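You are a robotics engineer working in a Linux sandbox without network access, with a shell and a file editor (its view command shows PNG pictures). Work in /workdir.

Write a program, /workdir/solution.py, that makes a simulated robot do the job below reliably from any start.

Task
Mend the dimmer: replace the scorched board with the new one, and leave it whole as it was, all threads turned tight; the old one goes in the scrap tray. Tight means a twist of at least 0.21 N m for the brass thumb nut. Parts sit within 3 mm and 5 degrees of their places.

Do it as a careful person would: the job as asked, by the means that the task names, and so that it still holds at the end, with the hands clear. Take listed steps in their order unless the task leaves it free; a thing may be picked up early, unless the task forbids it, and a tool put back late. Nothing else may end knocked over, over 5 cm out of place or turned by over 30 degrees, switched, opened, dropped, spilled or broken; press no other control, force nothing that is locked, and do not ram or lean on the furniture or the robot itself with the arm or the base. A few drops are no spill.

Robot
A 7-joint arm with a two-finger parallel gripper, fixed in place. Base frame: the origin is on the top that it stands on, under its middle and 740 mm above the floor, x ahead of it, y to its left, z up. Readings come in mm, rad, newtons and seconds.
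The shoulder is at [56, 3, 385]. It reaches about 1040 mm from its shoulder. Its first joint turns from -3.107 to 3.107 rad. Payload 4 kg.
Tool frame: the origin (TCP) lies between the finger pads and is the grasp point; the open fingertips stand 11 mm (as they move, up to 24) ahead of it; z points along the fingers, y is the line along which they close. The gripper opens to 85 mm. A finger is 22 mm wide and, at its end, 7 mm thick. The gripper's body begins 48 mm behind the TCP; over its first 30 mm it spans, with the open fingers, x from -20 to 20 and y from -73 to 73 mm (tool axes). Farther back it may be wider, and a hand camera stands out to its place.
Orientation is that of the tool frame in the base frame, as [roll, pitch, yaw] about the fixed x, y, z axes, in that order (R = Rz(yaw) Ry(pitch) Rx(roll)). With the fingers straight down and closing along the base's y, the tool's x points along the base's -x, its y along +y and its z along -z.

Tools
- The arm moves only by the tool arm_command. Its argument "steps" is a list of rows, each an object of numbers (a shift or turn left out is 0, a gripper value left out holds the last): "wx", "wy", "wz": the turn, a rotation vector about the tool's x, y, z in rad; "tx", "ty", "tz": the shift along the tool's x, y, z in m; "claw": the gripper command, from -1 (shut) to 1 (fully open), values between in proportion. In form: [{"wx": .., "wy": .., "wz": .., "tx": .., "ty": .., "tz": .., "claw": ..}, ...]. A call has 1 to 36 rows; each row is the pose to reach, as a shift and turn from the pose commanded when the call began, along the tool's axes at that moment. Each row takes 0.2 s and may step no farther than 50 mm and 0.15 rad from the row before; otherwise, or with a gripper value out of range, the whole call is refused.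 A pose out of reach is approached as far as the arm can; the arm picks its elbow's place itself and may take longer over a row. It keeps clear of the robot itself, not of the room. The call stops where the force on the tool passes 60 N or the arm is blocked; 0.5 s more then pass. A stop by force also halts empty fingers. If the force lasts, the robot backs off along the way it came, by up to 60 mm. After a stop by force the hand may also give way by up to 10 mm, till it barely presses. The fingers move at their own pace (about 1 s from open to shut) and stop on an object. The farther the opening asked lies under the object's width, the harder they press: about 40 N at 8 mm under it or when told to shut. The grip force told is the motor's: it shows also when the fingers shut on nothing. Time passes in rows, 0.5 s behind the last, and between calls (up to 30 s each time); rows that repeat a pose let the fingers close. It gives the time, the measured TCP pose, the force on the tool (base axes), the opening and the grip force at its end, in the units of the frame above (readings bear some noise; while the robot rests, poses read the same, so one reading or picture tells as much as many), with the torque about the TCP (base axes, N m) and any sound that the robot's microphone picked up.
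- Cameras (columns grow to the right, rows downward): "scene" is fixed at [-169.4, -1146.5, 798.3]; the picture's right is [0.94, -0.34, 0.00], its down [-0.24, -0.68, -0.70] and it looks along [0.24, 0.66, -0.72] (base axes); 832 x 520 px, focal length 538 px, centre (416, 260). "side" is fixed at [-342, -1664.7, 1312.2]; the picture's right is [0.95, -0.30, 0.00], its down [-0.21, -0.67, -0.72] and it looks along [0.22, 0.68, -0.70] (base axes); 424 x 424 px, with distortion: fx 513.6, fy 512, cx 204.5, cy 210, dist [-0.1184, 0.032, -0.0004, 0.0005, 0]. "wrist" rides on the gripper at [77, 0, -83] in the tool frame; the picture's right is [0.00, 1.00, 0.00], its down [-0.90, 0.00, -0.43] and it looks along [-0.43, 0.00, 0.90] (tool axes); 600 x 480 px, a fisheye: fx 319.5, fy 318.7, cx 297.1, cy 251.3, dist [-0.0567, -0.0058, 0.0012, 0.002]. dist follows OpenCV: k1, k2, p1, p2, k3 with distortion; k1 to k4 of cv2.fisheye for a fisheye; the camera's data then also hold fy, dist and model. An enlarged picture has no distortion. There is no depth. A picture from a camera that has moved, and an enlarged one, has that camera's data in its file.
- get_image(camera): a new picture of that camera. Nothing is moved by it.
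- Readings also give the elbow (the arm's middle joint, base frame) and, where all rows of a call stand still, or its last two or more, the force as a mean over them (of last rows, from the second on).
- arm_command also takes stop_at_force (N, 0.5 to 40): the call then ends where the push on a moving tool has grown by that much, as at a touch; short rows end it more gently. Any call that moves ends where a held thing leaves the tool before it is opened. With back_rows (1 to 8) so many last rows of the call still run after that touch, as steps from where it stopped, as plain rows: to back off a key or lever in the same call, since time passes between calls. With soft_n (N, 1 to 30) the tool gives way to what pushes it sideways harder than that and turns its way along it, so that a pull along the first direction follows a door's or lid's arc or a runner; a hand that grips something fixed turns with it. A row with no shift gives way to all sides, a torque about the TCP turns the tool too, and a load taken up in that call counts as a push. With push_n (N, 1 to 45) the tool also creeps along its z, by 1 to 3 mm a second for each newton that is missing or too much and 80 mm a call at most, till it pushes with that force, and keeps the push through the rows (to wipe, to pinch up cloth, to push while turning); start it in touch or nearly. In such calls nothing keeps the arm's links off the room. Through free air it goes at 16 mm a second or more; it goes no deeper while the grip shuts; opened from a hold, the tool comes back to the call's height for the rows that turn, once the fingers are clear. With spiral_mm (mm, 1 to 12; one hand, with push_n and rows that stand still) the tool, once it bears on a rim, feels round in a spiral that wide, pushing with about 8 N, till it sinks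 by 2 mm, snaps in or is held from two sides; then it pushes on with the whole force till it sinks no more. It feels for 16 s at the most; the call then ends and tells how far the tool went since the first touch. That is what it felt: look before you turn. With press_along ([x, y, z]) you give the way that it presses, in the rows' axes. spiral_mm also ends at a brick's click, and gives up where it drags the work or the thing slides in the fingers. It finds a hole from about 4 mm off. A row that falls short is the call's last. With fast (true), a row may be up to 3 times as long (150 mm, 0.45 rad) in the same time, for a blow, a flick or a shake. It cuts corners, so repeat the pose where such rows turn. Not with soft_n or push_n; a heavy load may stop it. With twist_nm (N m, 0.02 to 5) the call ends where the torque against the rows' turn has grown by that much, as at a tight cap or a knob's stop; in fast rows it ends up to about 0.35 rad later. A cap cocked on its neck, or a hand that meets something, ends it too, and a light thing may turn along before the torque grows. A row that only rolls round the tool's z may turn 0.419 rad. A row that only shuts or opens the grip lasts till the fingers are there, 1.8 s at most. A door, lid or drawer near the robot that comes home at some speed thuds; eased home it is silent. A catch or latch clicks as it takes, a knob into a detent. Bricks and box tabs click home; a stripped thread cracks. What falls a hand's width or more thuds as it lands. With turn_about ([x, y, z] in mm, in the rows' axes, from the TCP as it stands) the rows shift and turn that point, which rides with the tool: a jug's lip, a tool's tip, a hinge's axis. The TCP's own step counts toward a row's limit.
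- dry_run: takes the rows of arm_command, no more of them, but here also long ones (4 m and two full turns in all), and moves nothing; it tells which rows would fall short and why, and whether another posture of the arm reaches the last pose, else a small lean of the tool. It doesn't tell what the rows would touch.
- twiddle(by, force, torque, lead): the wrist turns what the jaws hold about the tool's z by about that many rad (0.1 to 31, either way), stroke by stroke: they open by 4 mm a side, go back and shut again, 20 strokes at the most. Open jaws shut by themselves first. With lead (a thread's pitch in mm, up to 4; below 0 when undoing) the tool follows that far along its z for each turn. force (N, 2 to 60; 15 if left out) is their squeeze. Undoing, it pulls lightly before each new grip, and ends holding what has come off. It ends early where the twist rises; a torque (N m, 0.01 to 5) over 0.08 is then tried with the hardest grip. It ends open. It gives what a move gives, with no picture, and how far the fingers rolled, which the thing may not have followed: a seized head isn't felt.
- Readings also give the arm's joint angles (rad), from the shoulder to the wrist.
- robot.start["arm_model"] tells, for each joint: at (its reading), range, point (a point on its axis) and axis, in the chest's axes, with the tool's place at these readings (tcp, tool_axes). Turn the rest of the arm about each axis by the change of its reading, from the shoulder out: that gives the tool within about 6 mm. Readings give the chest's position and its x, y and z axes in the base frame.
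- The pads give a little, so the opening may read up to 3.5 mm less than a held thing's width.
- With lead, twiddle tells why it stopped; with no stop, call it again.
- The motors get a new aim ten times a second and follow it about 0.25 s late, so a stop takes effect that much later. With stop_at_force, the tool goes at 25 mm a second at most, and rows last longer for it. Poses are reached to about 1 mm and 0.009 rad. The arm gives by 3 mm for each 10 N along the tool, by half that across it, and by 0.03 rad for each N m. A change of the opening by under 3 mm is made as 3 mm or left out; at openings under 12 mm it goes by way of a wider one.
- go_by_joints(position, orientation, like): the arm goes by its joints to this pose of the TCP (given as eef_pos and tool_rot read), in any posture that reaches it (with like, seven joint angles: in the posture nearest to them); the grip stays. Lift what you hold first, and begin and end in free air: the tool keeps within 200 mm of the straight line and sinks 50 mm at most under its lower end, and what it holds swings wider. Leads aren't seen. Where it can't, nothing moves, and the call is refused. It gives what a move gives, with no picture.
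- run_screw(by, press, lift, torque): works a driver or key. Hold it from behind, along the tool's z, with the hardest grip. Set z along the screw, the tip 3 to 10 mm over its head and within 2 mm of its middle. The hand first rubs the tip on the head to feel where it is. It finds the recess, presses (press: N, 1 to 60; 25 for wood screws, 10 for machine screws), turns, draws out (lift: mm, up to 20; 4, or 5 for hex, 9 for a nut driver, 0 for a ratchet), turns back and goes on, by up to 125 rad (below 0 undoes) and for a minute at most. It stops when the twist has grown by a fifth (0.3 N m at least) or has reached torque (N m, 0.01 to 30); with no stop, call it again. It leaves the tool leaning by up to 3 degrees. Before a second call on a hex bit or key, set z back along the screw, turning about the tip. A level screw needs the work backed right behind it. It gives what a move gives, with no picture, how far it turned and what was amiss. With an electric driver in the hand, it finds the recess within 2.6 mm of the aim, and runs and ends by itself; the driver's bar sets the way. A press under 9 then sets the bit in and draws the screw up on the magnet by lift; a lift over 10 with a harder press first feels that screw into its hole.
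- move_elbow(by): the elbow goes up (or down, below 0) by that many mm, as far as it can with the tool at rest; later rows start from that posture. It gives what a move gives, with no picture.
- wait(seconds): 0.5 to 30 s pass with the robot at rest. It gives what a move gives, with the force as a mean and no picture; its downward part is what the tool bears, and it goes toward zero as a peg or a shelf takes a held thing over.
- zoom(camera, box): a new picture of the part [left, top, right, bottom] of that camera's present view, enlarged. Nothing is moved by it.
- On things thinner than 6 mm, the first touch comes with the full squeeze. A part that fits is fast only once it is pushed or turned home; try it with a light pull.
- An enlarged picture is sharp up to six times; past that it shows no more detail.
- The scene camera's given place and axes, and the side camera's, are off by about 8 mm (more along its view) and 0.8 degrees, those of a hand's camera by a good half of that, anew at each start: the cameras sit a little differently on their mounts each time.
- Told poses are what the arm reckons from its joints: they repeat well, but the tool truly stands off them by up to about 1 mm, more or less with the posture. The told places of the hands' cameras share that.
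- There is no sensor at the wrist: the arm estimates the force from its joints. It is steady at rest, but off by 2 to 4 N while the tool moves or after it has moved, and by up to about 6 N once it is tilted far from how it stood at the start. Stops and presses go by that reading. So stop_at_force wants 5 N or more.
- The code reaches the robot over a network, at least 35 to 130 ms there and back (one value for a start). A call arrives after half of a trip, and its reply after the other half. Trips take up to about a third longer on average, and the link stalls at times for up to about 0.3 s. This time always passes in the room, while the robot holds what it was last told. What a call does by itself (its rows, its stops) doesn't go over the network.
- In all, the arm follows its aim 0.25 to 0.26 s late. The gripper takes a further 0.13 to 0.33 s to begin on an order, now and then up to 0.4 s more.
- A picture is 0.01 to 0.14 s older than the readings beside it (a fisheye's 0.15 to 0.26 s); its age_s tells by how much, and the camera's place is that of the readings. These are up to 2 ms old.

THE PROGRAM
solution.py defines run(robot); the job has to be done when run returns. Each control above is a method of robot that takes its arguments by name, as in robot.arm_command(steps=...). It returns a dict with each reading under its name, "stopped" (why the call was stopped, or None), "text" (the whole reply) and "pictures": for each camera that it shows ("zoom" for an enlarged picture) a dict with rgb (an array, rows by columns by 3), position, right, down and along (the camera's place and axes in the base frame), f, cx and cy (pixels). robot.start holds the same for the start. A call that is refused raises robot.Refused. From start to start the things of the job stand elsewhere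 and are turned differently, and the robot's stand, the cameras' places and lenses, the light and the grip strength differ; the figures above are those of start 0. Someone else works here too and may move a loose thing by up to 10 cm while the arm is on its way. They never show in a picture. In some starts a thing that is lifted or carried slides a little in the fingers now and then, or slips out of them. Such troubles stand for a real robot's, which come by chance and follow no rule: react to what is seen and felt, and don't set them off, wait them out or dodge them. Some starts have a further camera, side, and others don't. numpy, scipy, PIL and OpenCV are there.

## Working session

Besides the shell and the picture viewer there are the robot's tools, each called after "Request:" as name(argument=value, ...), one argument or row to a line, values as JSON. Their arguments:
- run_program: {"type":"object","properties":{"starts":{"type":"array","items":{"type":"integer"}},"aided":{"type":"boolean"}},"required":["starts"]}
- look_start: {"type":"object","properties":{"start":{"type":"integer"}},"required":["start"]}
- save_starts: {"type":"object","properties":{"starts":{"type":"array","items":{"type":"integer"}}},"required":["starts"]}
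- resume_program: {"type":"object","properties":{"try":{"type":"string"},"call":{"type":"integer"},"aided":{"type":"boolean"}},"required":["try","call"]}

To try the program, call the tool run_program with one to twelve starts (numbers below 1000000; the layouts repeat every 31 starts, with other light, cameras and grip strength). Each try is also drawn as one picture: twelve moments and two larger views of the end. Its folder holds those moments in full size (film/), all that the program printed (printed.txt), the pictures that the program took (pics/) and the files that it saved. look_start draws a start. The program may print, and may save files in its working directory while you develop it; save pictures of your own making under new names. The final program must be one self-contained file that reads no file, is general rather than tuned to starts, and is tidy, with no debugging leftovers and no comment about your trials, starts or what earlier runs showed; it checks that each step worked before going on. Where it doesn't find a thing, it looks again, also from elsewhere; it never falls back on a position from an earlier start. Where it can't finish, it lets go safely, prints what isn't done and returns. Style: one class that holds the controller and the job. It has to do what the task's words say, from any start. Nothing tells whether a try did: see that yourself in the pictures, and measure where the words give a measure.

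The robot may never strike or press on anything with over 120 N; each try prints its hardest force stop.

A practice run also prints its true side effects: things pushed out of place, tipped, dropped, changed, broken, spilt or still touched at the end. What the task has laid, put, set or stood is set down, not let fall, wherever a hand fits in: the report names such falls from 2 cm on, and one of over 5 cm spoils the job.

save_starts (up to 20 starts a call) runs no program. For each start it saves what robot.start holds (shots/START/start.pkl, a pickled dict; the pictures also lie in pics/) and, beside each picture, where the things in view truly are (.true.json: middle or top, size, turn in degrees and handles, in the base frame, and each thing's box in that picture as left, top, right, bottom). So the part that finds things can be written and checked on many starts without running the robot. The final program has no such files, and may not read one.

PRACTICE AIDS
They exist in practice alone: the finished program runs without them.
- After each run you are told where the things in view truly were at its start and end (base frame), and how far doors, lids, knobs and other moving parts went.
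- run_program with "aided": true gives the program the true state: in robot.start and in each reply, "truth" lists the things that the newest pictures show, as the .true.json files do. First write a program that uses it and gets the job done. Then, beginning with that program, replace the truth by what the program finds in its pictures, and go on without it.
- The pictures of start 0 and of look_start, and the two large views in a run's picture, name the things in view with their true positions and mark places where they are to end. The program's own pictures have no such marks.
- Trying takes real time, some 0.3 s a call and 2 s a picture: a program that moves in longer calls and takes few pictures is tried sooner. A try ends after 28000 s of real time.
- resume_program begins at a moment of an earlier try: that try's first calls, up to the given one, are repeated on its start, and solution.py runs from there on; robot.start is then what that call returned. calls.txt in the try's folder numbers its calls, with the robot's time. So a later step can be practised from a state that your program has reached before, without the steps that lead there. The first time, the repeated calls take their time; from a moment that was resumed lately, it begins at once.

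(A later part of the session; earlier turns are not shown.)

```bash
cd /workdir && ls && wc -l src/*.py && cat solution.py && cat drops.py && cat dbg.py && cat devsol.py
```

```text
__pycache__
build.sh
c1.py
c2.py
chs.py
d1.py
dbg.py
dev.py
devsol.py
dims.py
dims2.py
drops.py
dv.py
ed.py
flip.py
grid.py
kin.py
lay.py
lg.py
lib.py
main.py
mont.py
offjob.py
offplan.py
p1.py
p2.py
pics
qdist.py
qs.py
runs
shots
solution.py
src
src_v023
src_v031
start0
summ.py
t1.py
t2.py
t3.py
t4.py
t_g.py
t_hub.py
t_spot.py
truths.py
tune.py
v
vis.py
x1.py
x2.py
  347 src/a_head.py
  253 src/b_sight.py
  248 src/c_arm.py
  239 src/d_survey.py
  233 src/e_handle.py
   79 src/f_nuts.py
   47 src/g_job.py
    3 src/z_end.py
 1449 total
import sys; sys.path.insert(0,'/workdir')
import dbg, drops
def run(robot):
    j=dbg.revive(robot,'031_start26',PIC)
    drops.trials(j,j.robot,[('first nut',60,0,-50),('bar',60,45,0),('cover',70,50,0)])
import sys; sys.path.insert(0,'/workdir')
import dbg, main as M, numpy as np, json
from contextlib import suppress
def drop(j,spy,name,height,roll=0,pitch=0,where=None):
    dbg.log('DROP',name,height,roll,pitch,where)
    j.locate(name); j.pick(name,j.plan(name,'bench')[0])
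    p=j.at[name]
    if where is not None: p=j.at['chassis']@M.flat(*where[:2],0,np.radians(where[2]))
    p=M.flat(*p[:2,3],height,M.heading(p))
    tool=p@M.inv(j.hold); j.travel(M.raised(tool,10)); 
    g=j.aim@M.frame(turn=np.radians((roll,pitch,0))); j.move(g)
    j.jaws(min(j.grasp.width+35,85)); j.note(spy.wait(seconds=1))
    with suppress(RuntimeError): j.check_grip()
    j.back_off()
def report(j,spy,name):
    key={'cover':'cover','bar':'bar','new board':'new board','old board':'scorched'}.get(name,'nut')
    T=[t for t in (spy.truth or []) if key in t['name']]
    T.sort(key=lambda t:np.hypot(*(np.array(t['centre'][:2])-j.at[name][:2,3])))
    c=M.carry(j.at[name],(0,0,M.size(name)[2]/2))
    dbg.log('FOUND',name,c,'yaw %.0f tilt %.0f'%(np.degrees(M.heading(j.at[name])),np.degrees(M.tilt(j.at[name]))),'| truth',T and (T[0]['centre'],T[0]['yaw'],T[0]['tilt']))
def trials(j,spy,todo):
    lf=M.DimmerRepair.locate_fallen
    def lf2(self,name):
        dbg.log('locate_fallen',name)
        try: lf(self,name)
        finally: report(self,spy,name)
    M.DimmerRepair.locate_fallen=lf2
    for t in todo:
        try: drop(j,spy,*t)
        except RuntimeError as e: print('drop failed',t,e); dbg.state(j); return
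        ok=j.persist(j.transfer,t[0],'bench'); print(t,ok); report(j,spy,t[0]); dbg.state(j)
        if not ok: return
"""development wrapper: logs every call and saves pictures with their context"""
import time,pickle,traceback,sys,os,builtins
import numpy as np, cv2
import main as M
np.set_printoptions(suppress=True,linewidth=220,precision=2)
T0=time.time(); LOG=None; JOB=None; N=[0]; TRUTH={}
def log(*a): print('[%4.0f]'%(time.time()-T0),*a,file=LOG,flush=True)
def xyy(T): return np.r_[T[:3,3],np.degrees(M.heading(T))]
def tilt(T): return np.degrees(np.arccos(min(1,abs(T[2,2]))))
class Spy:
    def __init__(s,r): s.r=r; s.start=r.start; s.Refused=r.Refused; s.n=0; s.truth=r.start.get('truth'); s.t=0
    def __getattr__(s,k):
        f=getattr(s.r,k)
        def g(**kw):
            s.n+=1
            try: r=f(**kw)
            except s.Refused as e: log('REFUSED',k,e); raise
            if r.get('truth'): s.truth=r['truth']
            s.t=r.get('time',s.t)
            if k in('get_image','zoom'): s.pic=list(r['pictures'].values())[0]; s.pic_truth=r.get('truth')
            elif k=='dry_run': log('  #%d dry'%s.n,r['text'][:200].replace('\n',' | '))
            elif k!='wait':
                ex=[x[:150] for x in r['text'].split('\n') if not x.startswith(("joints allow",'time','eef_pos','tool_rot','force:','torque:','finger_gap','grip_force','joint angles','elbow','chest','mean force'))]
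                log('  #%d %s'%(s.n,k[:7]),len(kw.get('steps',[])),{a:b for a,b in kw.items() if a!='steps'} or '','t',r['time'],r['eef_pos'],'F',r['force'],'gap',r['finger_gap'],r['grip_force'],'q',np.array(r['joint angles']),ex or '')
            return r
        return g
def traced(cls,names):
    for n in names:
        if not hasattr(cls,n): continue
        def mk(n,f):
            def g(self,*a,**k):
                log(n,*[xyy(x) if isinstance(x,np.ndarray) and x.shape==(4,4) else x for x in a if isinstance(x,(str,int,float,np.ndarray))])
                try: return f(self,*a,**k)
                except RuntimeError as e: log('!!',n,'raised',e); raise
            return g
        setattr(cls,n,mk(n,getattr(cls,n)))
def install(robot):
    global LOG,JOB
    LOG=open('log.txt','w'); spy=Spy(robot); C=M.DimmerRepair
    traced(C,'survey calibrate reserve locate pick set_down unscrew tighten take_stance put_on take_off back_off rearrange'.split())
    pic=C.picture
    def picture(self,points=None):
        v=pic(self,points); N[0]+=1; v.id=N[0]
        p=dict(spy.pic); p['rgb']=cv2.imencode('.jpg',p['rgb'],[cv2.IMWRITE_JPEG_QUALITY,97,cv2.IMWRITE_JPEG_SAMPLING_FACTOR,cv2.IMWRITE_JPEG_SAMPLING_FACTOR_444])[1]
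        pickle.dump(dict(pic=p,tool=v.tool,gap=self.gap,mount=self.mount,at=dict(self.at),held=self.held,hold=self.hold,mounted=set(self.mounted),truth=spy.pic_truth,call=spy.n,more={k:v for k,v in vars(self).items() if k in('grasp','opening','aim','spots','bias')}),open('p%03d.pkl'%v.id,'wb'))
        return v
    C.picture=picture
    fit,search=M.fit,M.search
    def fit2(views,bodies,pose,doubt,reach=6,others=(),pivot=None):
        view=views[-1]; t=time.time(); r=fit(views,bodies,pose,doubt,reach,others,pivot)
        name=next((k for k,b in M.SHAPES.items() if b is bodies),'?'); name={'first nut':'nut','old board':'board'}.get(name,name)
        c=M.change_between(pose,r.pose)
        log(' fit p%03d'%view.id,name,'HELD' if pivot is not None else '','q %.2f n %d'%(r.quality,len(getattr(r,'edges',[]))),xyy(r.pose),'change',np.r_[c[:3],np.degrees(c[3:])])
        with open('fits.pkl','ab') as f: pickle.dump(dict(id=view.id,name=name,pose=r.pose,prior=pose,doubt=doubt,reach=reach,others=list(others),pivot=pivot,q=r.quality,bodies=bodies),f)
        return r
    def search2(views,bodies,near,span,*a,**k):
        t=time.time(); p,s=search(views,bodies,near,span,*a,**k); log(' search',[getattr(v,'id',0) for v in views],len(bodies),span,'score %.2f'%s,xyy(p),'was',xyy(near),'%.1fs'%(time.time()-t)); return p,s
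    M.fit,M.search=fit2,search2
    low=C.lower
    def low2(self,goal,entry):
        n=self.held; r=low(self,goal,entry); log('lowered',n,entry,r,'gap %.1f'%((self.tool@self.hold)[2,3]-goal[2,3]),xyy(goal)); return r
    C.lower=low2
    send=C.send
    def send2(self,changes,**o):
        aim=M.nudged(self.aim,changes[-1]); r=send(self,changes,**o); c=M.change_between(aim,self.tool)
        print('          miss',np.r_[aim[:3,:3]@c[:3],1000*aim[:3,:3]@c[3:]].round(1),file=LOG); return r
    C.send=send2
    return spy
def state(job,name='state'):
    pickle.dump({k:v for k,v in vars(job).items() if k not in('robot','lens','views')},open(name+'.pkl','wb'))
def revive(robot,run,n):
    """the job as it stood at picture n of that run (resume at the call printed by callof)"""
    spy=install(robot); j=M.DimmerRepair.__new__(M.DimmerRepair)
    vars(j).update(pickle.load(open('/workdir/runs/%s/state.pkl'%run,'rb')))
    d=pickle.load(open('/workdir/runs/%s/p%03d.pkl'%(run,n),'rb'))
    for k in ('mount','at','held','hold','mounted'): setattr(j,k,d[k])
    j.robot=spy; j.lens=M.make_view(robot.get_image(camera='wrist')['pictures']['wrist'])
    j.note(robot.wait(seconds=0.5)); j.aim=j.tool; j.opening=0 if j.held else round(j.gap)
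    if j.held: j.grasp=min(M.grasps(j.held),key=lambda g:np.abs((g.pose@j.hold-np.eye(4))*[100,100,100,1]).sum())
    vars(j).update(d.get('more',{}))
    return j
import sys; sys.path.insert(0,'/workdir')
import dbg, main as M
def run(robot):
    spy=dbg.install(robot); j=M.DimmerRepair(spy)
    try: j.run()
    finally: dbg.state(j)
```

```bash
cd /workdir && cat src/a_head.py src/b_sight.py
```

```text
"""Mends the dimmer: swaps its scorched board for the new one and closes it again.

Lengths are in mm and angles in rad. A pose is a 4 x 4 matrix, in the base frame unless told
otherwise. Every part is modelled as a few upright solids; the same model serves to find it by
its colours, to measure it by its edges and to keep the hand clear of it.
"""

from contextlib import suppress
from functools import lru_cache
from itertools import groupby, product
from types import SimpleNamespace

import cv2
import numpy as np
from numpy.linalg import inv, norm
from scipy.optimize import least_squares
from scipy.spatial.transform import Rotation


# ---------------------------------------------------------------------------------- geometry

def frame(shift=(0, 0, 0), turn=(0, 0, 0)):
    pose = np.eye(4)
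    pose[:3, :3] = Rotation.from_rotvec(turn).as_matrix()
    pose[:3, 3] = shift
    return pose


def flat(x=0, y=0, z=0, yaw=0):
    return frame((x, y, z), (0, 0, yaw))


def downward(yaw, lean=0):
    """The tool with its fingers down, its camera toward yaw and its fingertips leant that way."""
    return flat(yaw=yaw) @ frame(turn=(np.pi, 0, 0)) @ frame(turn=(0, lean, 0))


def rolled(degrees, y=0, z=0):
    return frame((0, y, z), (np.radians(degrees), 0, 0))


def raised(pose, height):
    return flat(z=height) @ pose


def nudged(pose, change):
    return pose @ frame(change[:3], change[3:])


def change_between(start, end):
    """The shift and turn, in the axes of start, that nudge it to end."""
    step = inv(start) @ end
    return np.r_[step[:3, 3], Rotation.from_matrix(step[:3, :3]).as_rotvec()]


def distance(one, other):
    return norm(one[:3, 3] - other[:3, 3])


def heading(pose):
    return np.arctan2(pose[1, 0], pose[0, 0])


def tilt(pose):
    return np.arccos(np.clip(pose[2, 2], -1, 1))


def backed(tool, length):
    """The tool drawn back that far, as nearly upward as the plane of its finger pads allows."""
    way = np.array([0, 0, 1]) - tool[:3, 1] * tool[2, 1]
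    return flat(*length * way / norm(way)) @ tool


def wrap(angle):
    return (angle + np.pi) % (2 * np.pi) - np.pi


def carry(pose, points):
    return np.asarray(points, float) @ pose[:3, :3].T + pose[:3, 3]


def lattice(*axes):
    return np.stack(np.meshgrid(*axes, indexing="ij"), -1)


def solid(x, y, bottom, top, length, width=None, colours=(), sharp=True):
    """An upright box or, with no width, a cylinder; with no height, a mere marking. Only the
    edges of sharp solids are measured by."""
    return SimpleNamespace(x=x, y=y, bottom=bottom, top=top, length=length, width=width or length,
                           round=width is None, colours=colours, sharp=sharp)


def walls(bottom, top, length, width, thickness, **options):
    x, y = (length - thickness) / 2, (width - thickness) / 2
    return [*[solid(side * x, 0, bottom, top, thickness, width, **options) for side in (-1, 1)],
            *[solid(0, side * y, bottom, top, length, thickness, **options) for side in (-1, 1)]]


def outline(body, z, spacing, grow=0):
    """Points round a solid at the height z, each followed by its tangent."""
    half = np.array([body.length, body.width]) / 2 + grow
    if body.round:
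        angles = np.linspace(0, 2 * np.pi, max(12, int(6.3 * half[0] / spacing)), endpoint=False)
        outward = np.c_[np.cos(angles), np.sin(angles)]
        points, along = outward * half, outward[:, ::-1] * (-1, 1)
    else:
        corners = half * np.array([(1, -1), (1, 1), (-1, 1), (-1, -1), (1, -1)])
        points, along = np.empty((0, 2)), np.empty((0, 2))
        for start, side in zip(corners, np.diff(corners, axis=0)):
            count = int(norm(side) / spacing)
            shares = (np.arange(count) + 1)[:, None] / (count + 1)
            points = np.r_[points, start + shares * side]
            along = np.r_[along, np.tile(side / norm(side), (count, 1))]
    level = np.zeros(len(points))
    return np.c_[points + (body.x, body.y), level + z, along, level]


def rims(body, spacing, grow=0, stretch=0):
    """Points round a solid's bottom and top, moved outward by grow and apart by stretch."""
    ends = body.bottom - stretch, body.top + stretch
    return np.vstack([outline(body, z, spacing, grow)[:, :3] for z in ends])


def covers(body, points, grow=0):
    """Which points lie within the solid's footprint."""
    offset = np.abs(points[..., :2] - (body.x, body.y))
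    if body.round:
        return norm(offset, axis=-1) <= body.length / 2 + grow
    return (offset <= np.array([body.length, body.width]) / 2 + grow + 1e-6).all(-1)


def filling(body, spacing, heights, grow=0):
    """Points all over the solid's footprint at the given heights."""
    axes = [middle + np.linspace(-0.5, 0.5, int(size / spacing) + 2) * max(size + 2 * grow, 0)
            for middle, size in ((body.x, body.length), (body.y, body.width))]
    points = lattice(*axes, heights).reshape(-1, 3)
    points = points[covers(body, points, max(grow, -body.width / 2 + 0.1))]
    return np.r_[points, outline(body, heights[0], spacing, grow)[:, :3]] if body.round else points


def hidden(eye, points, bodies):
    """Which points are out of the eye's sight behind the bodies, given as (pose, solid)."""
    result = np.zeros(len(points), bool)
    for pose, body in bodies:
        angles = np.arange(0, 12, 1 if body.round else 3) * np.pi / 6
        faces = np.r_[np.c_[np.cos(angles), np.sin(angles), 0 * angles], [(0, 0, 1), (0, 0, -1)]]
        half = np.array([body.length, body.width, body.top - body.bottom]) / 2
        extent = np.abs(faces) @ half
        if body.round:
            extent[:-2] = 0.96 * half[0]
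        into = inv(pose @ flat(body.x, body.y, body.bottom + half[2]))
        near = carry(into, points) @ faces.T - extent + 0.15
        far = carry(into, eye) @ faces.T - extent + 0.15
        crossing = near / (near - far + 1e-12)
        enter = np.where(near > far, crossing, 0).max(1)
        leave = np.where(near < far, crossing, 1).min(1)
        result |= (enter < leave) & (half[2] > 0)
    return result


# ------------------------------------------------------------------------------------- models

STUD_X, STUD_TOP, PITCH, THREAD_LENGTH = 94, 113, 1.25, 8
TWIST = 0.27  # N m; a nut counts as tight from 0.21
NUTS = ("first nut", "second nut")
BOARDS = ("old board", "new board")

NUT = [solid(0, 0, 5.4, 16, 28.9, colours=("yellow", "not mat")), solid(0, 0, 16, 16, 8.6),
       solid(0, 0, 0, 5.4, 18, sharp=False), solid(0, 0, 0, 0, 18), solid(0, 0, 0, 0, 10)]
BOARD = [solid(0, 0, 0, 2, 150.4, 50.2, ("green",)), solid(-72.3, 0, 2, 47.5, 1.6, 50),
         solid(0, 0, 4.7, 21.8, 22.3, 18.3, ("yellow",)), solid(0, 0, 2, 23, 10, 24.3),
         solid(66.4, 0, 2, 14.2, 9.3, 26.4, ("light",)), solid(-41.9, 3, 22.8, 22.8, 10.5),
         *[solid(43.3, y, 18.5, 18.5, 8) for y in (-6, 6)]]
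SHAPES = {
    "chassis": [solid(0, 0, 0, 24, 250, 116, ("grey",), sharp=False),
                solid(0, 0, 24, 30, 156, 56, ("light",), sharp=False),
                *walls(24, 34, 158, 58, 2),
                *[solid(x, 0, 24, 79, 15) for x in (-STUD_X, STUD_X)],
                *[solid(x, 0, 79, 112, 8) for x in (-STUD_X, STUD_X)]],
    "stud": [solid(0, 0, 0, 17, 8), solid(0, 0, 18, 18, 6.5)],
    "cover": [solid(0, 0, 0, 71, 230, 86, ("light",)),
              solid(0, 0, 71, 95, 80, 18, ("black",), sharp=False),
              *[solid(x, 0, 71, 71, 10.5) for x in (-STUD_X, STUD_X)]],
    "bar": [solid(0, 0, 0, 11.8, 210.3, 24, ("orange",)),
            *[solid(x, 0, 11.8, 11.8, 9.8) for x in (-STUD_X, STUD_X)]],
    "bench": [],
    "tray": [solid(0, 0, 0, 4, 208, 108, sharp=False), *walls(0, 24, 209, 109, 6, sharp=False),
             solid(0, 0, 25, 25, 209, 109, ("red",)), solid(0, 0, 25, 25, 204.5, 104.5)],
    **dict.fromkeys(NUTS, NUT), **dict.fromkeys(BOARDS, BOARD),
}

# Ranges of log(blue / red), of green against both and of brightness, all measured from the mat's.
COLOURS = {
    "mat": ((-0.14, 0.16), (-0.06, 0.06), (-1.2, 0.6)),
    "grey": ((-0.7, -0.33), (-0.12, 0.07), (-9, 9)),
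    "light": ((-0.7, -0.33), (-0.12, 0.07), (-0.1, 9)),
    "black": ((-0.75, -0.25), (-0.15, 0.1), (-9, -0.65)),
    "green": ((-0.95, 0.1), (0.1, 9), (-9, 9)),
    "yellow": ((-9, -0.9), (0.13, 9), (-9, 9)),
    "orange": ((-9, -1.0), (-0.25, 0.16), (-9, 9)),
    "red": ((-9, -0.9), (-9, -0.25), (-9, 9)),
}

# Where each part sits on the chassis, and how far above that it first meets what guides it.
SEATS = {"cover": flat(z=24), "bar": flat(z=79), **dict.fromkeys(BOARDS, flat(z=30)),
         NUTS[0]: flat(-STUD_X, 0, 95), NUTS[1]: flat(STUD_X, 0, 95)}
ENTRY = {"cover": 20, "bar": 34, **dict.fromkeys(BOARDS, 4), **dict.fromkeys(NUTS, 10)}

# How each part may be gripped: the fingertips' place and yaw, the width there, and a cost.
GRIPS = {
    "cover": [(flat(0, 0, 76.5, yaw), 18, 0) for yaw in (0, np.pi)],
    "bar": [(flat(0, 0, 3, yaw), 24, 0) for yaw in (0, np.pi)],
    **dict.fromkeys(NUTS, [(flat(0, 0, 3, turn * np.pi / 6), 29.5, 0) for turn in range(12)]),
    **dict.fromkeys(BOARDS, [(flat(0, 0, 8.5, yaw), 24.2, 0) for yaw in (0, np.pi)]
                    + [(flat(0, y, 8.5, yaw), 22.3, 0.5 + abs(y) / 4)
                       for y in (0, -9, 9) for yaw in (-np.pi / 2, np.pi / 2)]),
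}

# The same for a part that lies on its side or on its back, each with the frame that it lies in.
SIDE_GRIPS = {
    "cover": [(rolled(-90 * side, 23 * side, 35.5), 71) for side in (-1, 1)],
    "bar": [(rolled(-90 * side, 3 * side, 5.9), 11.8) for side in (-1, 1)],
    **dict.fromkeys(BOARDS, [(rolled(-90 * side, 2 * side, 11.5), 23) for side in (-1, 1)]),
    **dict.fromkeys(NUTS, [(rolled(-90 * side, -7 * side, 10.7) @ flat(yaw=np.pi / 2), 29.5)
                           for side in (-1, 1)]
                    + [(rolled(180, 0, 14) @ flat(yaw=turn * np.pi / 6), 29.5) for turn in range(6)]),
}
# How many degrees from upright a fallen part may be let go: it topples or is turned on from there.
RELEASES = {"cover": (0, 32, 90), "bar": (0, 53, 90), **dict.fromkeys(BOARDS, (0, 50, 90)),
            **dict.fromkeys(NUTS, (0, 90, 180))}

STAND = [solid(15, 43, 0, 101, 210, 346), solid(60, 0, 0, 300, 100), solid(-40, 165, 0, 900, 64)]
CAMERA = np.array([77, 0, -82.5])
WRIST, WRIST_RANGE = (0, 0, -309.5), np.array([254, 724])
SPREAD, HOVER, LIFT = 20, 55, 120
CELL, MAP_SPAN = 2, 1020
COARSE = lattice(*[np.arange(3 - MAP_SPAN, MAP_SPAN, 3 * CELL)] * 2, [0])[:, :, 0]

# How far a pose may be off, in each shift and turn, when it is fitted to a picture.
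LEVEL = (8, 8, 0.01, 1e-5, 1e-5, 0.1)
ON_THREAD = (3, 3, 4, 1e-5, 1e-5, 1e-5)
FREE = (6, 6, 6, 0.2, 0.2, 0.2)
IN_HAND = (4, 0.5, 4, 0.01, 0.1, 0.01)


def hand(gap):
    """The hand's solids in the tool frame: the seven that its camera can see come first."""
    tip = np.interp(gap, (30, 45, 65, 85), (23.5, 21.6, 17.5, 11))
    link = min(40, 73.5 - gap / 2)
    return [*[solid(0, side * (gap / 2 + 5), -5, tip, 22, 10) for side in (-1, 1)],
            *[solid(0, side * (gap / 2 + 10), -40, tip - 26, 28, 19) for side in (-1, 1)],
            *[solid(0, side * (gap + link) / 2, -90, tip - 52, 38, link) for side in (-1, 1)],
            solid(0, 0, -100, -58, 40, 84), solid(0, 0, -90, -48, 38, 146), solid(0, 0, -300, -85, 84),
            solid(-40, 0, -120, -83, 24, 40), solid(69, 0, -125, -80, 62, 28),
            solid(84, 0, -80, -66, 32, 28),
            solid(56, 0, -162, -140, 44, 94)]


def skin(bodies, grow=0):
    """Points all over the solids' surfaces."""
    points = []
    for body in bodies:
        ends = body.bottom - grow, body.top + grow
        points.append(filling(body, 8, ends, grow))
        points += [outline(body, z, 8, grow)[:, :3] for z in np.arange(*ends, 16)]
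    return np.vstack(points)


@lru_cache
def hand_skin(gap):
    """Points all over the hand, in the tool frame, with a margin round all but the fingertips."""
    return np.r_[skin(hand(gap)[:2]), skin(hand(gap)[2:], 4)]


@lru_cache
def grasps(name, fallen=False):
    """The ways to hold a part, each with the tool's pose in the part's frame and the axis about
    which the hand can turn the part over."""
    grips, result = GRIPS[name], []
    if fallen:
        grips = grips + [(tips @ flat(yaw=yaw), width, 0)
                         for tips, width in SIDE_GRIPS[name] for yaw in (0, np.pi)]
    leans = np.radians(np.arange(-56 if fallen else -42, 43, 7))
    for (tips, width, cost), lean in product(grips, leans):
        pads = tips @ flat(z=7 * np.cos(lean) + 11 * abs(np.sin(lean)))
        pose, opening = pads @ downward(0, lean) @ flat(z=-16.5), min(width + SPREAD, 85)
        points = carry(pose, hand_skin(opening))
        if not any((covers(body, points, 3) & (body.bottom < points[:, 2]) & (points[:, 2] < body.top + 1)).any()
                   for body in SHAPES[name] if body.top > body.bottom):
            result.append(SimpleNamespace(
                pose=pose, width=width, opening=opening, yaw=heading(tips), cost=cost + 4 * abs(lean),
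                axis=tips[:3, 1] if name in NUTS else np.array([1, 0, 0])))
    return sorted(result, key=lambda grasp: grasp.cost)


def lying(name, turn):
    """The pose of a part that is turned out of the upright, over the origin and touching down."""
    attitude = frame(turn=turn)
    points = carry(attitude, np.vstack([rims(body, 4) for body in SHAPES[name]]))
    return flat(*-(points.min(0) + points.max(0))[:2] / 2, -points[:, 2].min()) @ attitude


def size(name):
    """A part's length, width and height."""
    return np.max([(body.length, body.width, body.top) for body in SHAPES[name]], axis=0)


def corners(name):
    return lattice((-0.5, 0.5), (-0.5, 0.5), (0, 1)).reshape(-1, 3) * size(name)


def mismatch(name, pose, goal):
    """How far the part's farthest corner is from where it would be at the goal."""
    points = [(0, 0, 0)] if name in NUTS else corners(name)
    return norm(carry(pose, points) - carry(goal, points), axis=1).max()


def cells(points):
    """The index of the map cells under the points."""
    index = np.clip((points[..., :2] + MAP_SPAN) / CELL, 0, 2 * MAP_SPAN / CELL - 1).astype(int)
    return index[..., 0], index[..., 1]


def stamp(heights, bodies, grow):
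    """Raises a height map to the tops of the bodies, given as (pose, solid)."""
    for pose, body in (item for item in bodies if item[1].top > item[1].bottom):
        points = carry(pose, rims(body, 2, grow, 0))
        hull = cv2.convexHull(np.stack(cells(points)[::-1], -1).astype(np.int32))
        left, top, width, height = cv2.boundingRect(hull)
        patch = np.zeros((height, width), np.float32)
        cv2.fillConvexPoly(patch, hull - (left, top), points[:, 2].max())
        window = heights[top:top + height, left:left + width]
        np.maximum(window, patch, out=window)
    return heights


def widened(image, length):
    """The map with its high places grown outward by that length."""
    across = 2 * int(length / CELL) + 1
    return cv2.dilate(image, np.ones((across, across), np.uint8))


def inland(mask):
    """How far each cell lies inside the mask."""
    return CELL * cv2.distanceTransform(mask.astype(np.uint8), cv2.DIST_L2, 5)


# ----------------------------------------------------------------------------------- pictures

def make_view(picture, mount=np.zeros(6)):
    """A picture with its camera's pose; mount is how the camera truly sits against the told pose."""
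    axes = np.c_[picture["right"], picture["down"], picture["along"]]
    told = frame(picture["position"], Rotation.from_matrix(axes).as_rotvec())
    image = cv2.GaussianBlur(picture["rgb"].astype(np.float32), (0, 0), 0.9)
    return SimpleNamespace(
        told=told, pose=nudged(told, mount), image=image, masks={},
        usable=np.ones(image.shape[:2], np.uint8),
        focal=np.array([picture["f"], picture.get("fy") or picture["f"]]),
        centre=np.array([picture["cx"], picture["cy"]]) - 0.5,
        fisheye=picture["dist"] if picture.get("model") == "fisheye" else None)


def project(view, points):
    local = (points - view.pose[:3, 3]) @ view.pose[:3, :3]
    slope = local[..., :2] / np.maximum(local[..., 2:], 1e-3)
    if view.fisheye is not None:
        radius = norm(slope, axis=-1, keepdims=True) + 1e-9
        angle = np.arctan(radius)
        slope = slope / radius * angle * np.polyval([*view.fisheye[::-1], 1], angle ** 2)
    return np.clip(slope * view.focal + view.centre, -5000, 5000)


def sample(image, pixels, mode=cv2.INTER_NEAREST):
    """The image's values at the pixels, zero outside it."""
    count = pixels.size // 2
    spots = np.resize(pixels.astype(np.float32), (count // 256 + 1, 256, 2))
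    values = cv2.remap(image, spots, None, mode).reshape(-1, *image.shape[2:])
    return values[:count].reshape(pixels.shape[:-1] + image.shape[2:])


def blank_out(view, pose, bodies):
    """Marks as unusable what the solids at that pose cover, and a fisheye's black corners."""
    for body in bodies:
        pixels = project(view, carry(pose, filling(body, 10, (body.bottom, body.top), 1)))
        cv2.fillConvexPoly(view.usable, cv2.convexHull(pixels.astype(np.int32)), 0)
    if view.fisheye is not None:
        pixels = lattice(*map(np.arange, view.usable.shape))[..., ::-1]
        view.usable[norm((pixels - view.centre) / view.focal, axis=-1) > 0.95] = 0


def colour_mask(view, colour):
    """Which usable pixels have that colour. The blue mat serves as the colour chart."""
    if not view.masks:
        red, green, blue = np.log(view.image + 6).transpose(2, 0, 1)
        tones = np.dstack([blue - red, green - (red + blue) / 2, (red + green + blue) / 3])
        lit = tones[(view.usable > 0) & (tones[..., 2] > 3.3)]
        counts, blues, greens = np.histogram2d(*lit.T[:2], (30, 16), ((0.1, 1), (-0.1, 0.22)))
        votes = cv2.GaussianBlur(counts, (0, 0), 1) * blues[1:, None] ** 3
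        row, column = np.unravel_index(votes.argmax(), votes.shape)
        peak = np.array([blues[row] + 0.015, greens[column] + 0.01])
        mat = lit[(np.abs(lit[:, :2] - peak) < (0.08, 0.04)).all(1)]
        tones -= np.median(mat, 0) if len(mat) > 500 else (0.5, 0.05, 4.6)
        for name, ranges in COLOURS.items():
            view.masks[name] = (cv2.inRange(tones, *zip(*ranges)) > 0) * view.usable
        view.masks["not mat"] = view.usable - view.masks["mat"]
    return view.masks[colour]


def probes(bodies):
    """Where each colour of the bodies shows from above (weight > 0) and just ends (weight < 0)."""
    result = []
    for pose, body in bodies:
        for colour in body.colours:
            spacing = max(5, (body.length + body.width) / 12)
            inset = min(4, body.width / 8)
            inside = carry(pose, outline(body, body.top, spacing, -inset)[:, :3])
            inside = inside[~hidden(carry(pose, (0, 0, 1e5)), inside, bodies)]
            around = carry(pose, outline(body, body.top, spacing, inset + 2)[:, :3])
            if len(inside) > 3:
                weight = np.sqrt(body.length + body.width)
                result += [(point, colour, weight / len(inside)) for point in inside]
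                result += [(point, colour, -weight / len(around)) for point in around]
    return result


def search(views, bodies, near, span, yaws, shunned=()):
    """The level pose within span of near at which the bodies' colours match the views best.

    Returns it with its score, which is 1 for a perfect match. Places within 20 mm of a shunned
    pose are left out, and of two equal matches the nearer one wins.
    """
    tests, step = probes(bodies), 3 if span < 300 else 5
    border = int(max(norm(point[:2]) for point, _, _ in tests) / step) + 2
    half = int(span / step) + border
    axis = np.arange(-half, half + 1) * step
    ground = lattice(axis, axis, [0])[:, :, 0] + near[:3, 3]
    overhead = [(1 + (norm((ground - view.pose[:3, 3])[..., :2], axis=-1) / 150) ** 2) ** -2
                for view in views]
    maps = {}
    for height, colour in {(round(point[2]), colour) for point, colour, _ in tests}:
        votes, looks = 3e-6, 1e-5
        for view, weight in zip(views, overhead):
            pixels = project(view, ground + (0, 0, height))
            votes = votes + weight * sample(colour_mask(view, colour), pixels)
            looks = looks + weight * sample(view.usable, pixels)
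        maps[height, colour] = cv2.GaussianBlur((votes / looks).astype(np.float32), (0, 0), 0.6)
    places = ground[border:-border, border:-border]
    cost = 0.04 * norm(places - near[:3, 3], axis=-1) / span
    for pose in shunned:
        cost[norm(places[..., :2] - pose[:2, 3], axis=-1) < 20] = 9
    total = sum(max(weight, 0) for _, _, weight in tests)
    count, best = len(places), (None, -9)
    for yaw in yaws:
        score = -cost.astype(np.float32)
        shifts = np.round(carry(flat(yaw=yaw), [test[0] for test in tests]) / step).astype(int)
        for (point, colour, weight), (row, column, _) in zip(tests, shifts + border):
            patch = maps[round(point[2]), colour][row:row + count, column:column + count]
            score += np.float32(weight / total) * patch
        if score.max() > best[1]:
            best = flat(*places[np.unravel_index(score.argmax(), score.shape)], yaw), score.max()
    return best


def search_fallen(views, name, near, span, shunned=()):
    """The pose, in any attitude and within span of near, at which a part's main body is covered
    with its colour in all the views while the colour ends round it. A swarm of guesses is bred
    for it. Which way round the body lies is left open."""
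    body, random = SHAPES[name][0], np.random.default_rng(0)
    middle = flat(z=-(body.bottom + body.top) / 2)
    inner, outer = (carry(middle, rims(body, body.width / 3, grow, grow)) for grow in (-1.5, 5))
    masks = [np.mean([colour_mask(view, colour) for colour in body.colours], axis=0, dtype=np.float32)
             for view in views]

    def share(points):
        pixels = [project(view, points) for view in views]
        votes = sum(sample(mask, spots) for mask, spots in zip(masks, pixels))
        return (votes + 0.1) / (sum(sample(view.usable, spots) for view, spots in zip(views, pixels)) + 0.3)

    axis = np.linspace(-span, span, 81)
    places = lattice(near[0, 3] + axis, near[1, 3] + axis, np.arange(3, 180, 6)).reshape(-1, 3)
    shares = share(places)
    places = random.choice(places[shares > 0.85 * shares.max()], 4000)
    turns = Rotation.from_euler("xyz", random.uniform(-1, 1, places.shape) * (np.pi, 0.5, np.pi))
    for scatter in np.geomspace(1, 0.08, 12):
        inside, around = (points @ turns.inv().as_matrix() + places[:, None] for points in (inner, outer))
        scores = share(inside).mean(1) - 0.7 * share(around).mean(1) + np.minimum(inside[..., 2].min(1), 0) / 40
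        for pose in shunned:
            scores[norm(places - pose[:3, 3], axis=1) < 25] = -9
        best = np.argsort(-scores)[:50]
        parents = np.tile(best, 24)
        steps = scatter * random.normal(size=(len(parents), 6)) * (np.arange(len(parents)) >= len(best))[:, None]
        steps *= np.r_[np.array([body.length, body.width, body.width]) ** 0.5, 8 / body.width, [8 / body.length] * 2]
        places = places[parents] + turns[parents].apply(steps[:, :3])
        turns = turns[parents] * Rotation.from_rotvec(steps[:, 3:])
    return frame(places[0], turns[0].as_rotvec())


def visible_edges(view, bodies, pose, others):
    """The points and tangents, in the part's frame, of those edges that the view can show."""
    eye = view.pose[:3, 3]
    edges = []
    for body in bodies:
        if not body.sharp:
            continue
        spacing = 2.5 if body.length < 100 else 4
        edges += [outline(body, z, spacing) for z in {body.top, body.bottom}]
        if body.round:
            toward = carry(inv(pose), eye)[:2] - (body.x, body.y)
            spread = np.arccos(min(1, body.length / 2 / norm(toward)))
            for angle in np.arctan2(toward[1], toward[0]) + np.array([-spread, spread]):
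                x, y = (body.x, body.y) + body.length / 2 * np.array([np.cos(angle), np.sin(angle)])
                if norm(toward) > 0.2 * norm(eye - pose[:3, 3]):
                    edges += [[(x, y, z, 0, 0, 1)] for z in np.arange(body.bottom + 2, body.top - 1, 2)]
    edges = np.vstack(edges)
    points = carry(pose, edges[:, :3])
    seen = sample(view.usable, project(view, points)) > 0
    return edges[seen & ~hidden(eye, points, [(pose, body) for body in bodies] + list(others))]


def edge_candidates(view, edges, pose, reach):
    """For each model edge point, the strongest steps in the picture across it, within reach."""
    points = carry(pose, edges[:, :3])
    pixels = project(view, points)
    along = project(view, carry(pose, edges[:, :3] + 0.2 * edges[:, 3:])) - pixels
    along /= norm(along, axis=1, keepdims=True) + 1e-9
    across = along[:, ::-1] * (1, -1)
    scale = norm(points - view.pose[:3, 3], axis=1, keepdims=True) / view.focal[0]
    width = int(np.clip(reach / np.median(scale), 3, 90)) + 2
    steps = np.arange(-width, width + 1)
    strip = (pixels[:, None, None] + across[:, None, None] * steps[:, None, None]
             + along[:, None, None] * np.arange(-2, 3)[:, None])
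    profile = sample(view.image, strip, cv2.INTER_LINEAR).mean(2)
    slope = norm(profile[:, 2:] - profile[:, :-2], axis=2) / 2
    before, here, after = slope[:, :-2], slope[:, 1:-1], slope[:, 2:]
    peak = (here > before) & (here >= after) & (here > 2)
    peak &= sample(view.usable, strip[:, 2:-2, 2]) > 0
    offsets = steps[2:-2] + 0.5 * (before - after) / np.minimum(before - 2 * here + after, -1e-6)
    strength = np.where(peak, here / (here + 6), 0)
    best = np.argsort(-strength, axis=1)[:, :5]
    return (pixels, across * scale, np.take_along_axis(offsets, best, 1) * scale,
            np.take_along_axis(strength, best, 1))


def edge_evidence(view, bodies, others, pose, pivot, reach):
    """The part's edges in one view: its visible edge points, their candidates in the picture, and
    how far each point moves across its edge for each shift and turn of the pivot frame."""
    edges = visible_edges(view, bodies, pose, others)
    if len(edges) < 12:
        return None
    pixels, normals, offsets, strength = edge_candidates(view, edges, pose, reach)
    slopes = np.empty((len(edges), 6))
    for axis, small in enumerate(np.diag([0.1] * 3 + [0.001] * 3)):
        shifted = project(view, carry(nudged(pivot, small) @ inv(pivot) @ pose, edges[:, :3]))
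        slopes[:, axis] = ((shifted - pixels) * normals).sum(1) / small[axis]
    return edges, pixels, normals, offsets, strength, slopes


def fit(views, bodies, pose, doubt, reach=6, others=(), pivot=None):
    """Moves a part's pose till its edges lie on the pictures'.

    doubt is how far the pose may be off in each shift and turn of the pivot frame (by default a
    level one along the part). The result holds the pose, the edge points with the pixels and
    normals at which they were seen, and as its quality the share found of those edges that fix
    the part lengthwise or of those that fix it crosswise, whichever is less.
    """
    pivot = flat(*pose[:3, 3], heading(pose)) if pivot is None else pivot
    within, doubt, change = inv(pivot) @ pose, np.array(doubt, float), np.zeros(6)
    for stage, span in enumerate((reach, 2, 1)):
        moved = nudged(pivot, change)
        evidence = [edge_evidence(view, bodies, others, moved @ within, moved, 1.3 * span) for view in views]
        if not any(evidence):
            return SimpleNamespace(pose=pose, quality=0)
        edges, pixels, normals, offsets, strength, slopes = map(np.concatenate, zip(*filter(None, evidence)))
        pixel_size = np.median(norm(normals, axis=1))
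        step, widths = np.zeros(6), (0.5, 0.4, 0.3, 0.3)
        if stage == 0:
            lever = np.abs(slopes).max(0) + 1e-9
            limits = np.minimum(reach / lever, 2.5 * doubt)
            loose = np.argsort(-limits * lever)[:3]
            trials = np.zeros((13 ** 3, 6))
            trials[:, loose] = lattice(*np.outer(limits[loose], np.linspace(-1, 1, 13))).reshape(-1, 3)
            misses = (offsets - (trials @ slopes.T)[..., None]) / (reach / 6)
            step = trials[(strength * np.exp(-0.5 * misses ** 2)).max(2).sum(1).argmax()]
            widths = (reach / 6, reach / 6, reach / 9, 0.5)
        for width in widths:
            misses = offsets - (slopes @ step)[:, None]
            support = strength * np.exp(-0.5 * (misses / max(width, 0.6 * pixel_size)) ** 2)
            chosen = np.arange(len(edges)), support.argmax(1)
            weighted = slopes.T * support[chosen] / 0.4 ** 2
            step = step + np.linalg.solve(weighted @ slopes + np.diag(doubt ** -2),
                                          weighted @ misses[chosen] - (change + step) / doubt ** 2)
        change += step
    found = (strength[chosen] > 0) & (np.abs(misses[chosen]) < max(0.5, 1.2 * pixel_size))
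    pixels = pixels + normals * (offsets[chosen] / (normals ** 2).sum(1))[:, None]
    telling = slopes[:, :2] ** 2
    quality = ((found @ telling + 1) / (telling.sum(0) + 2)).min()
    return SimpleNamespace(pose=nudged(pivot, change) @ within, quality=quality, edges=edges,
                           found=found, pixels=pixels, normals=normals)
```

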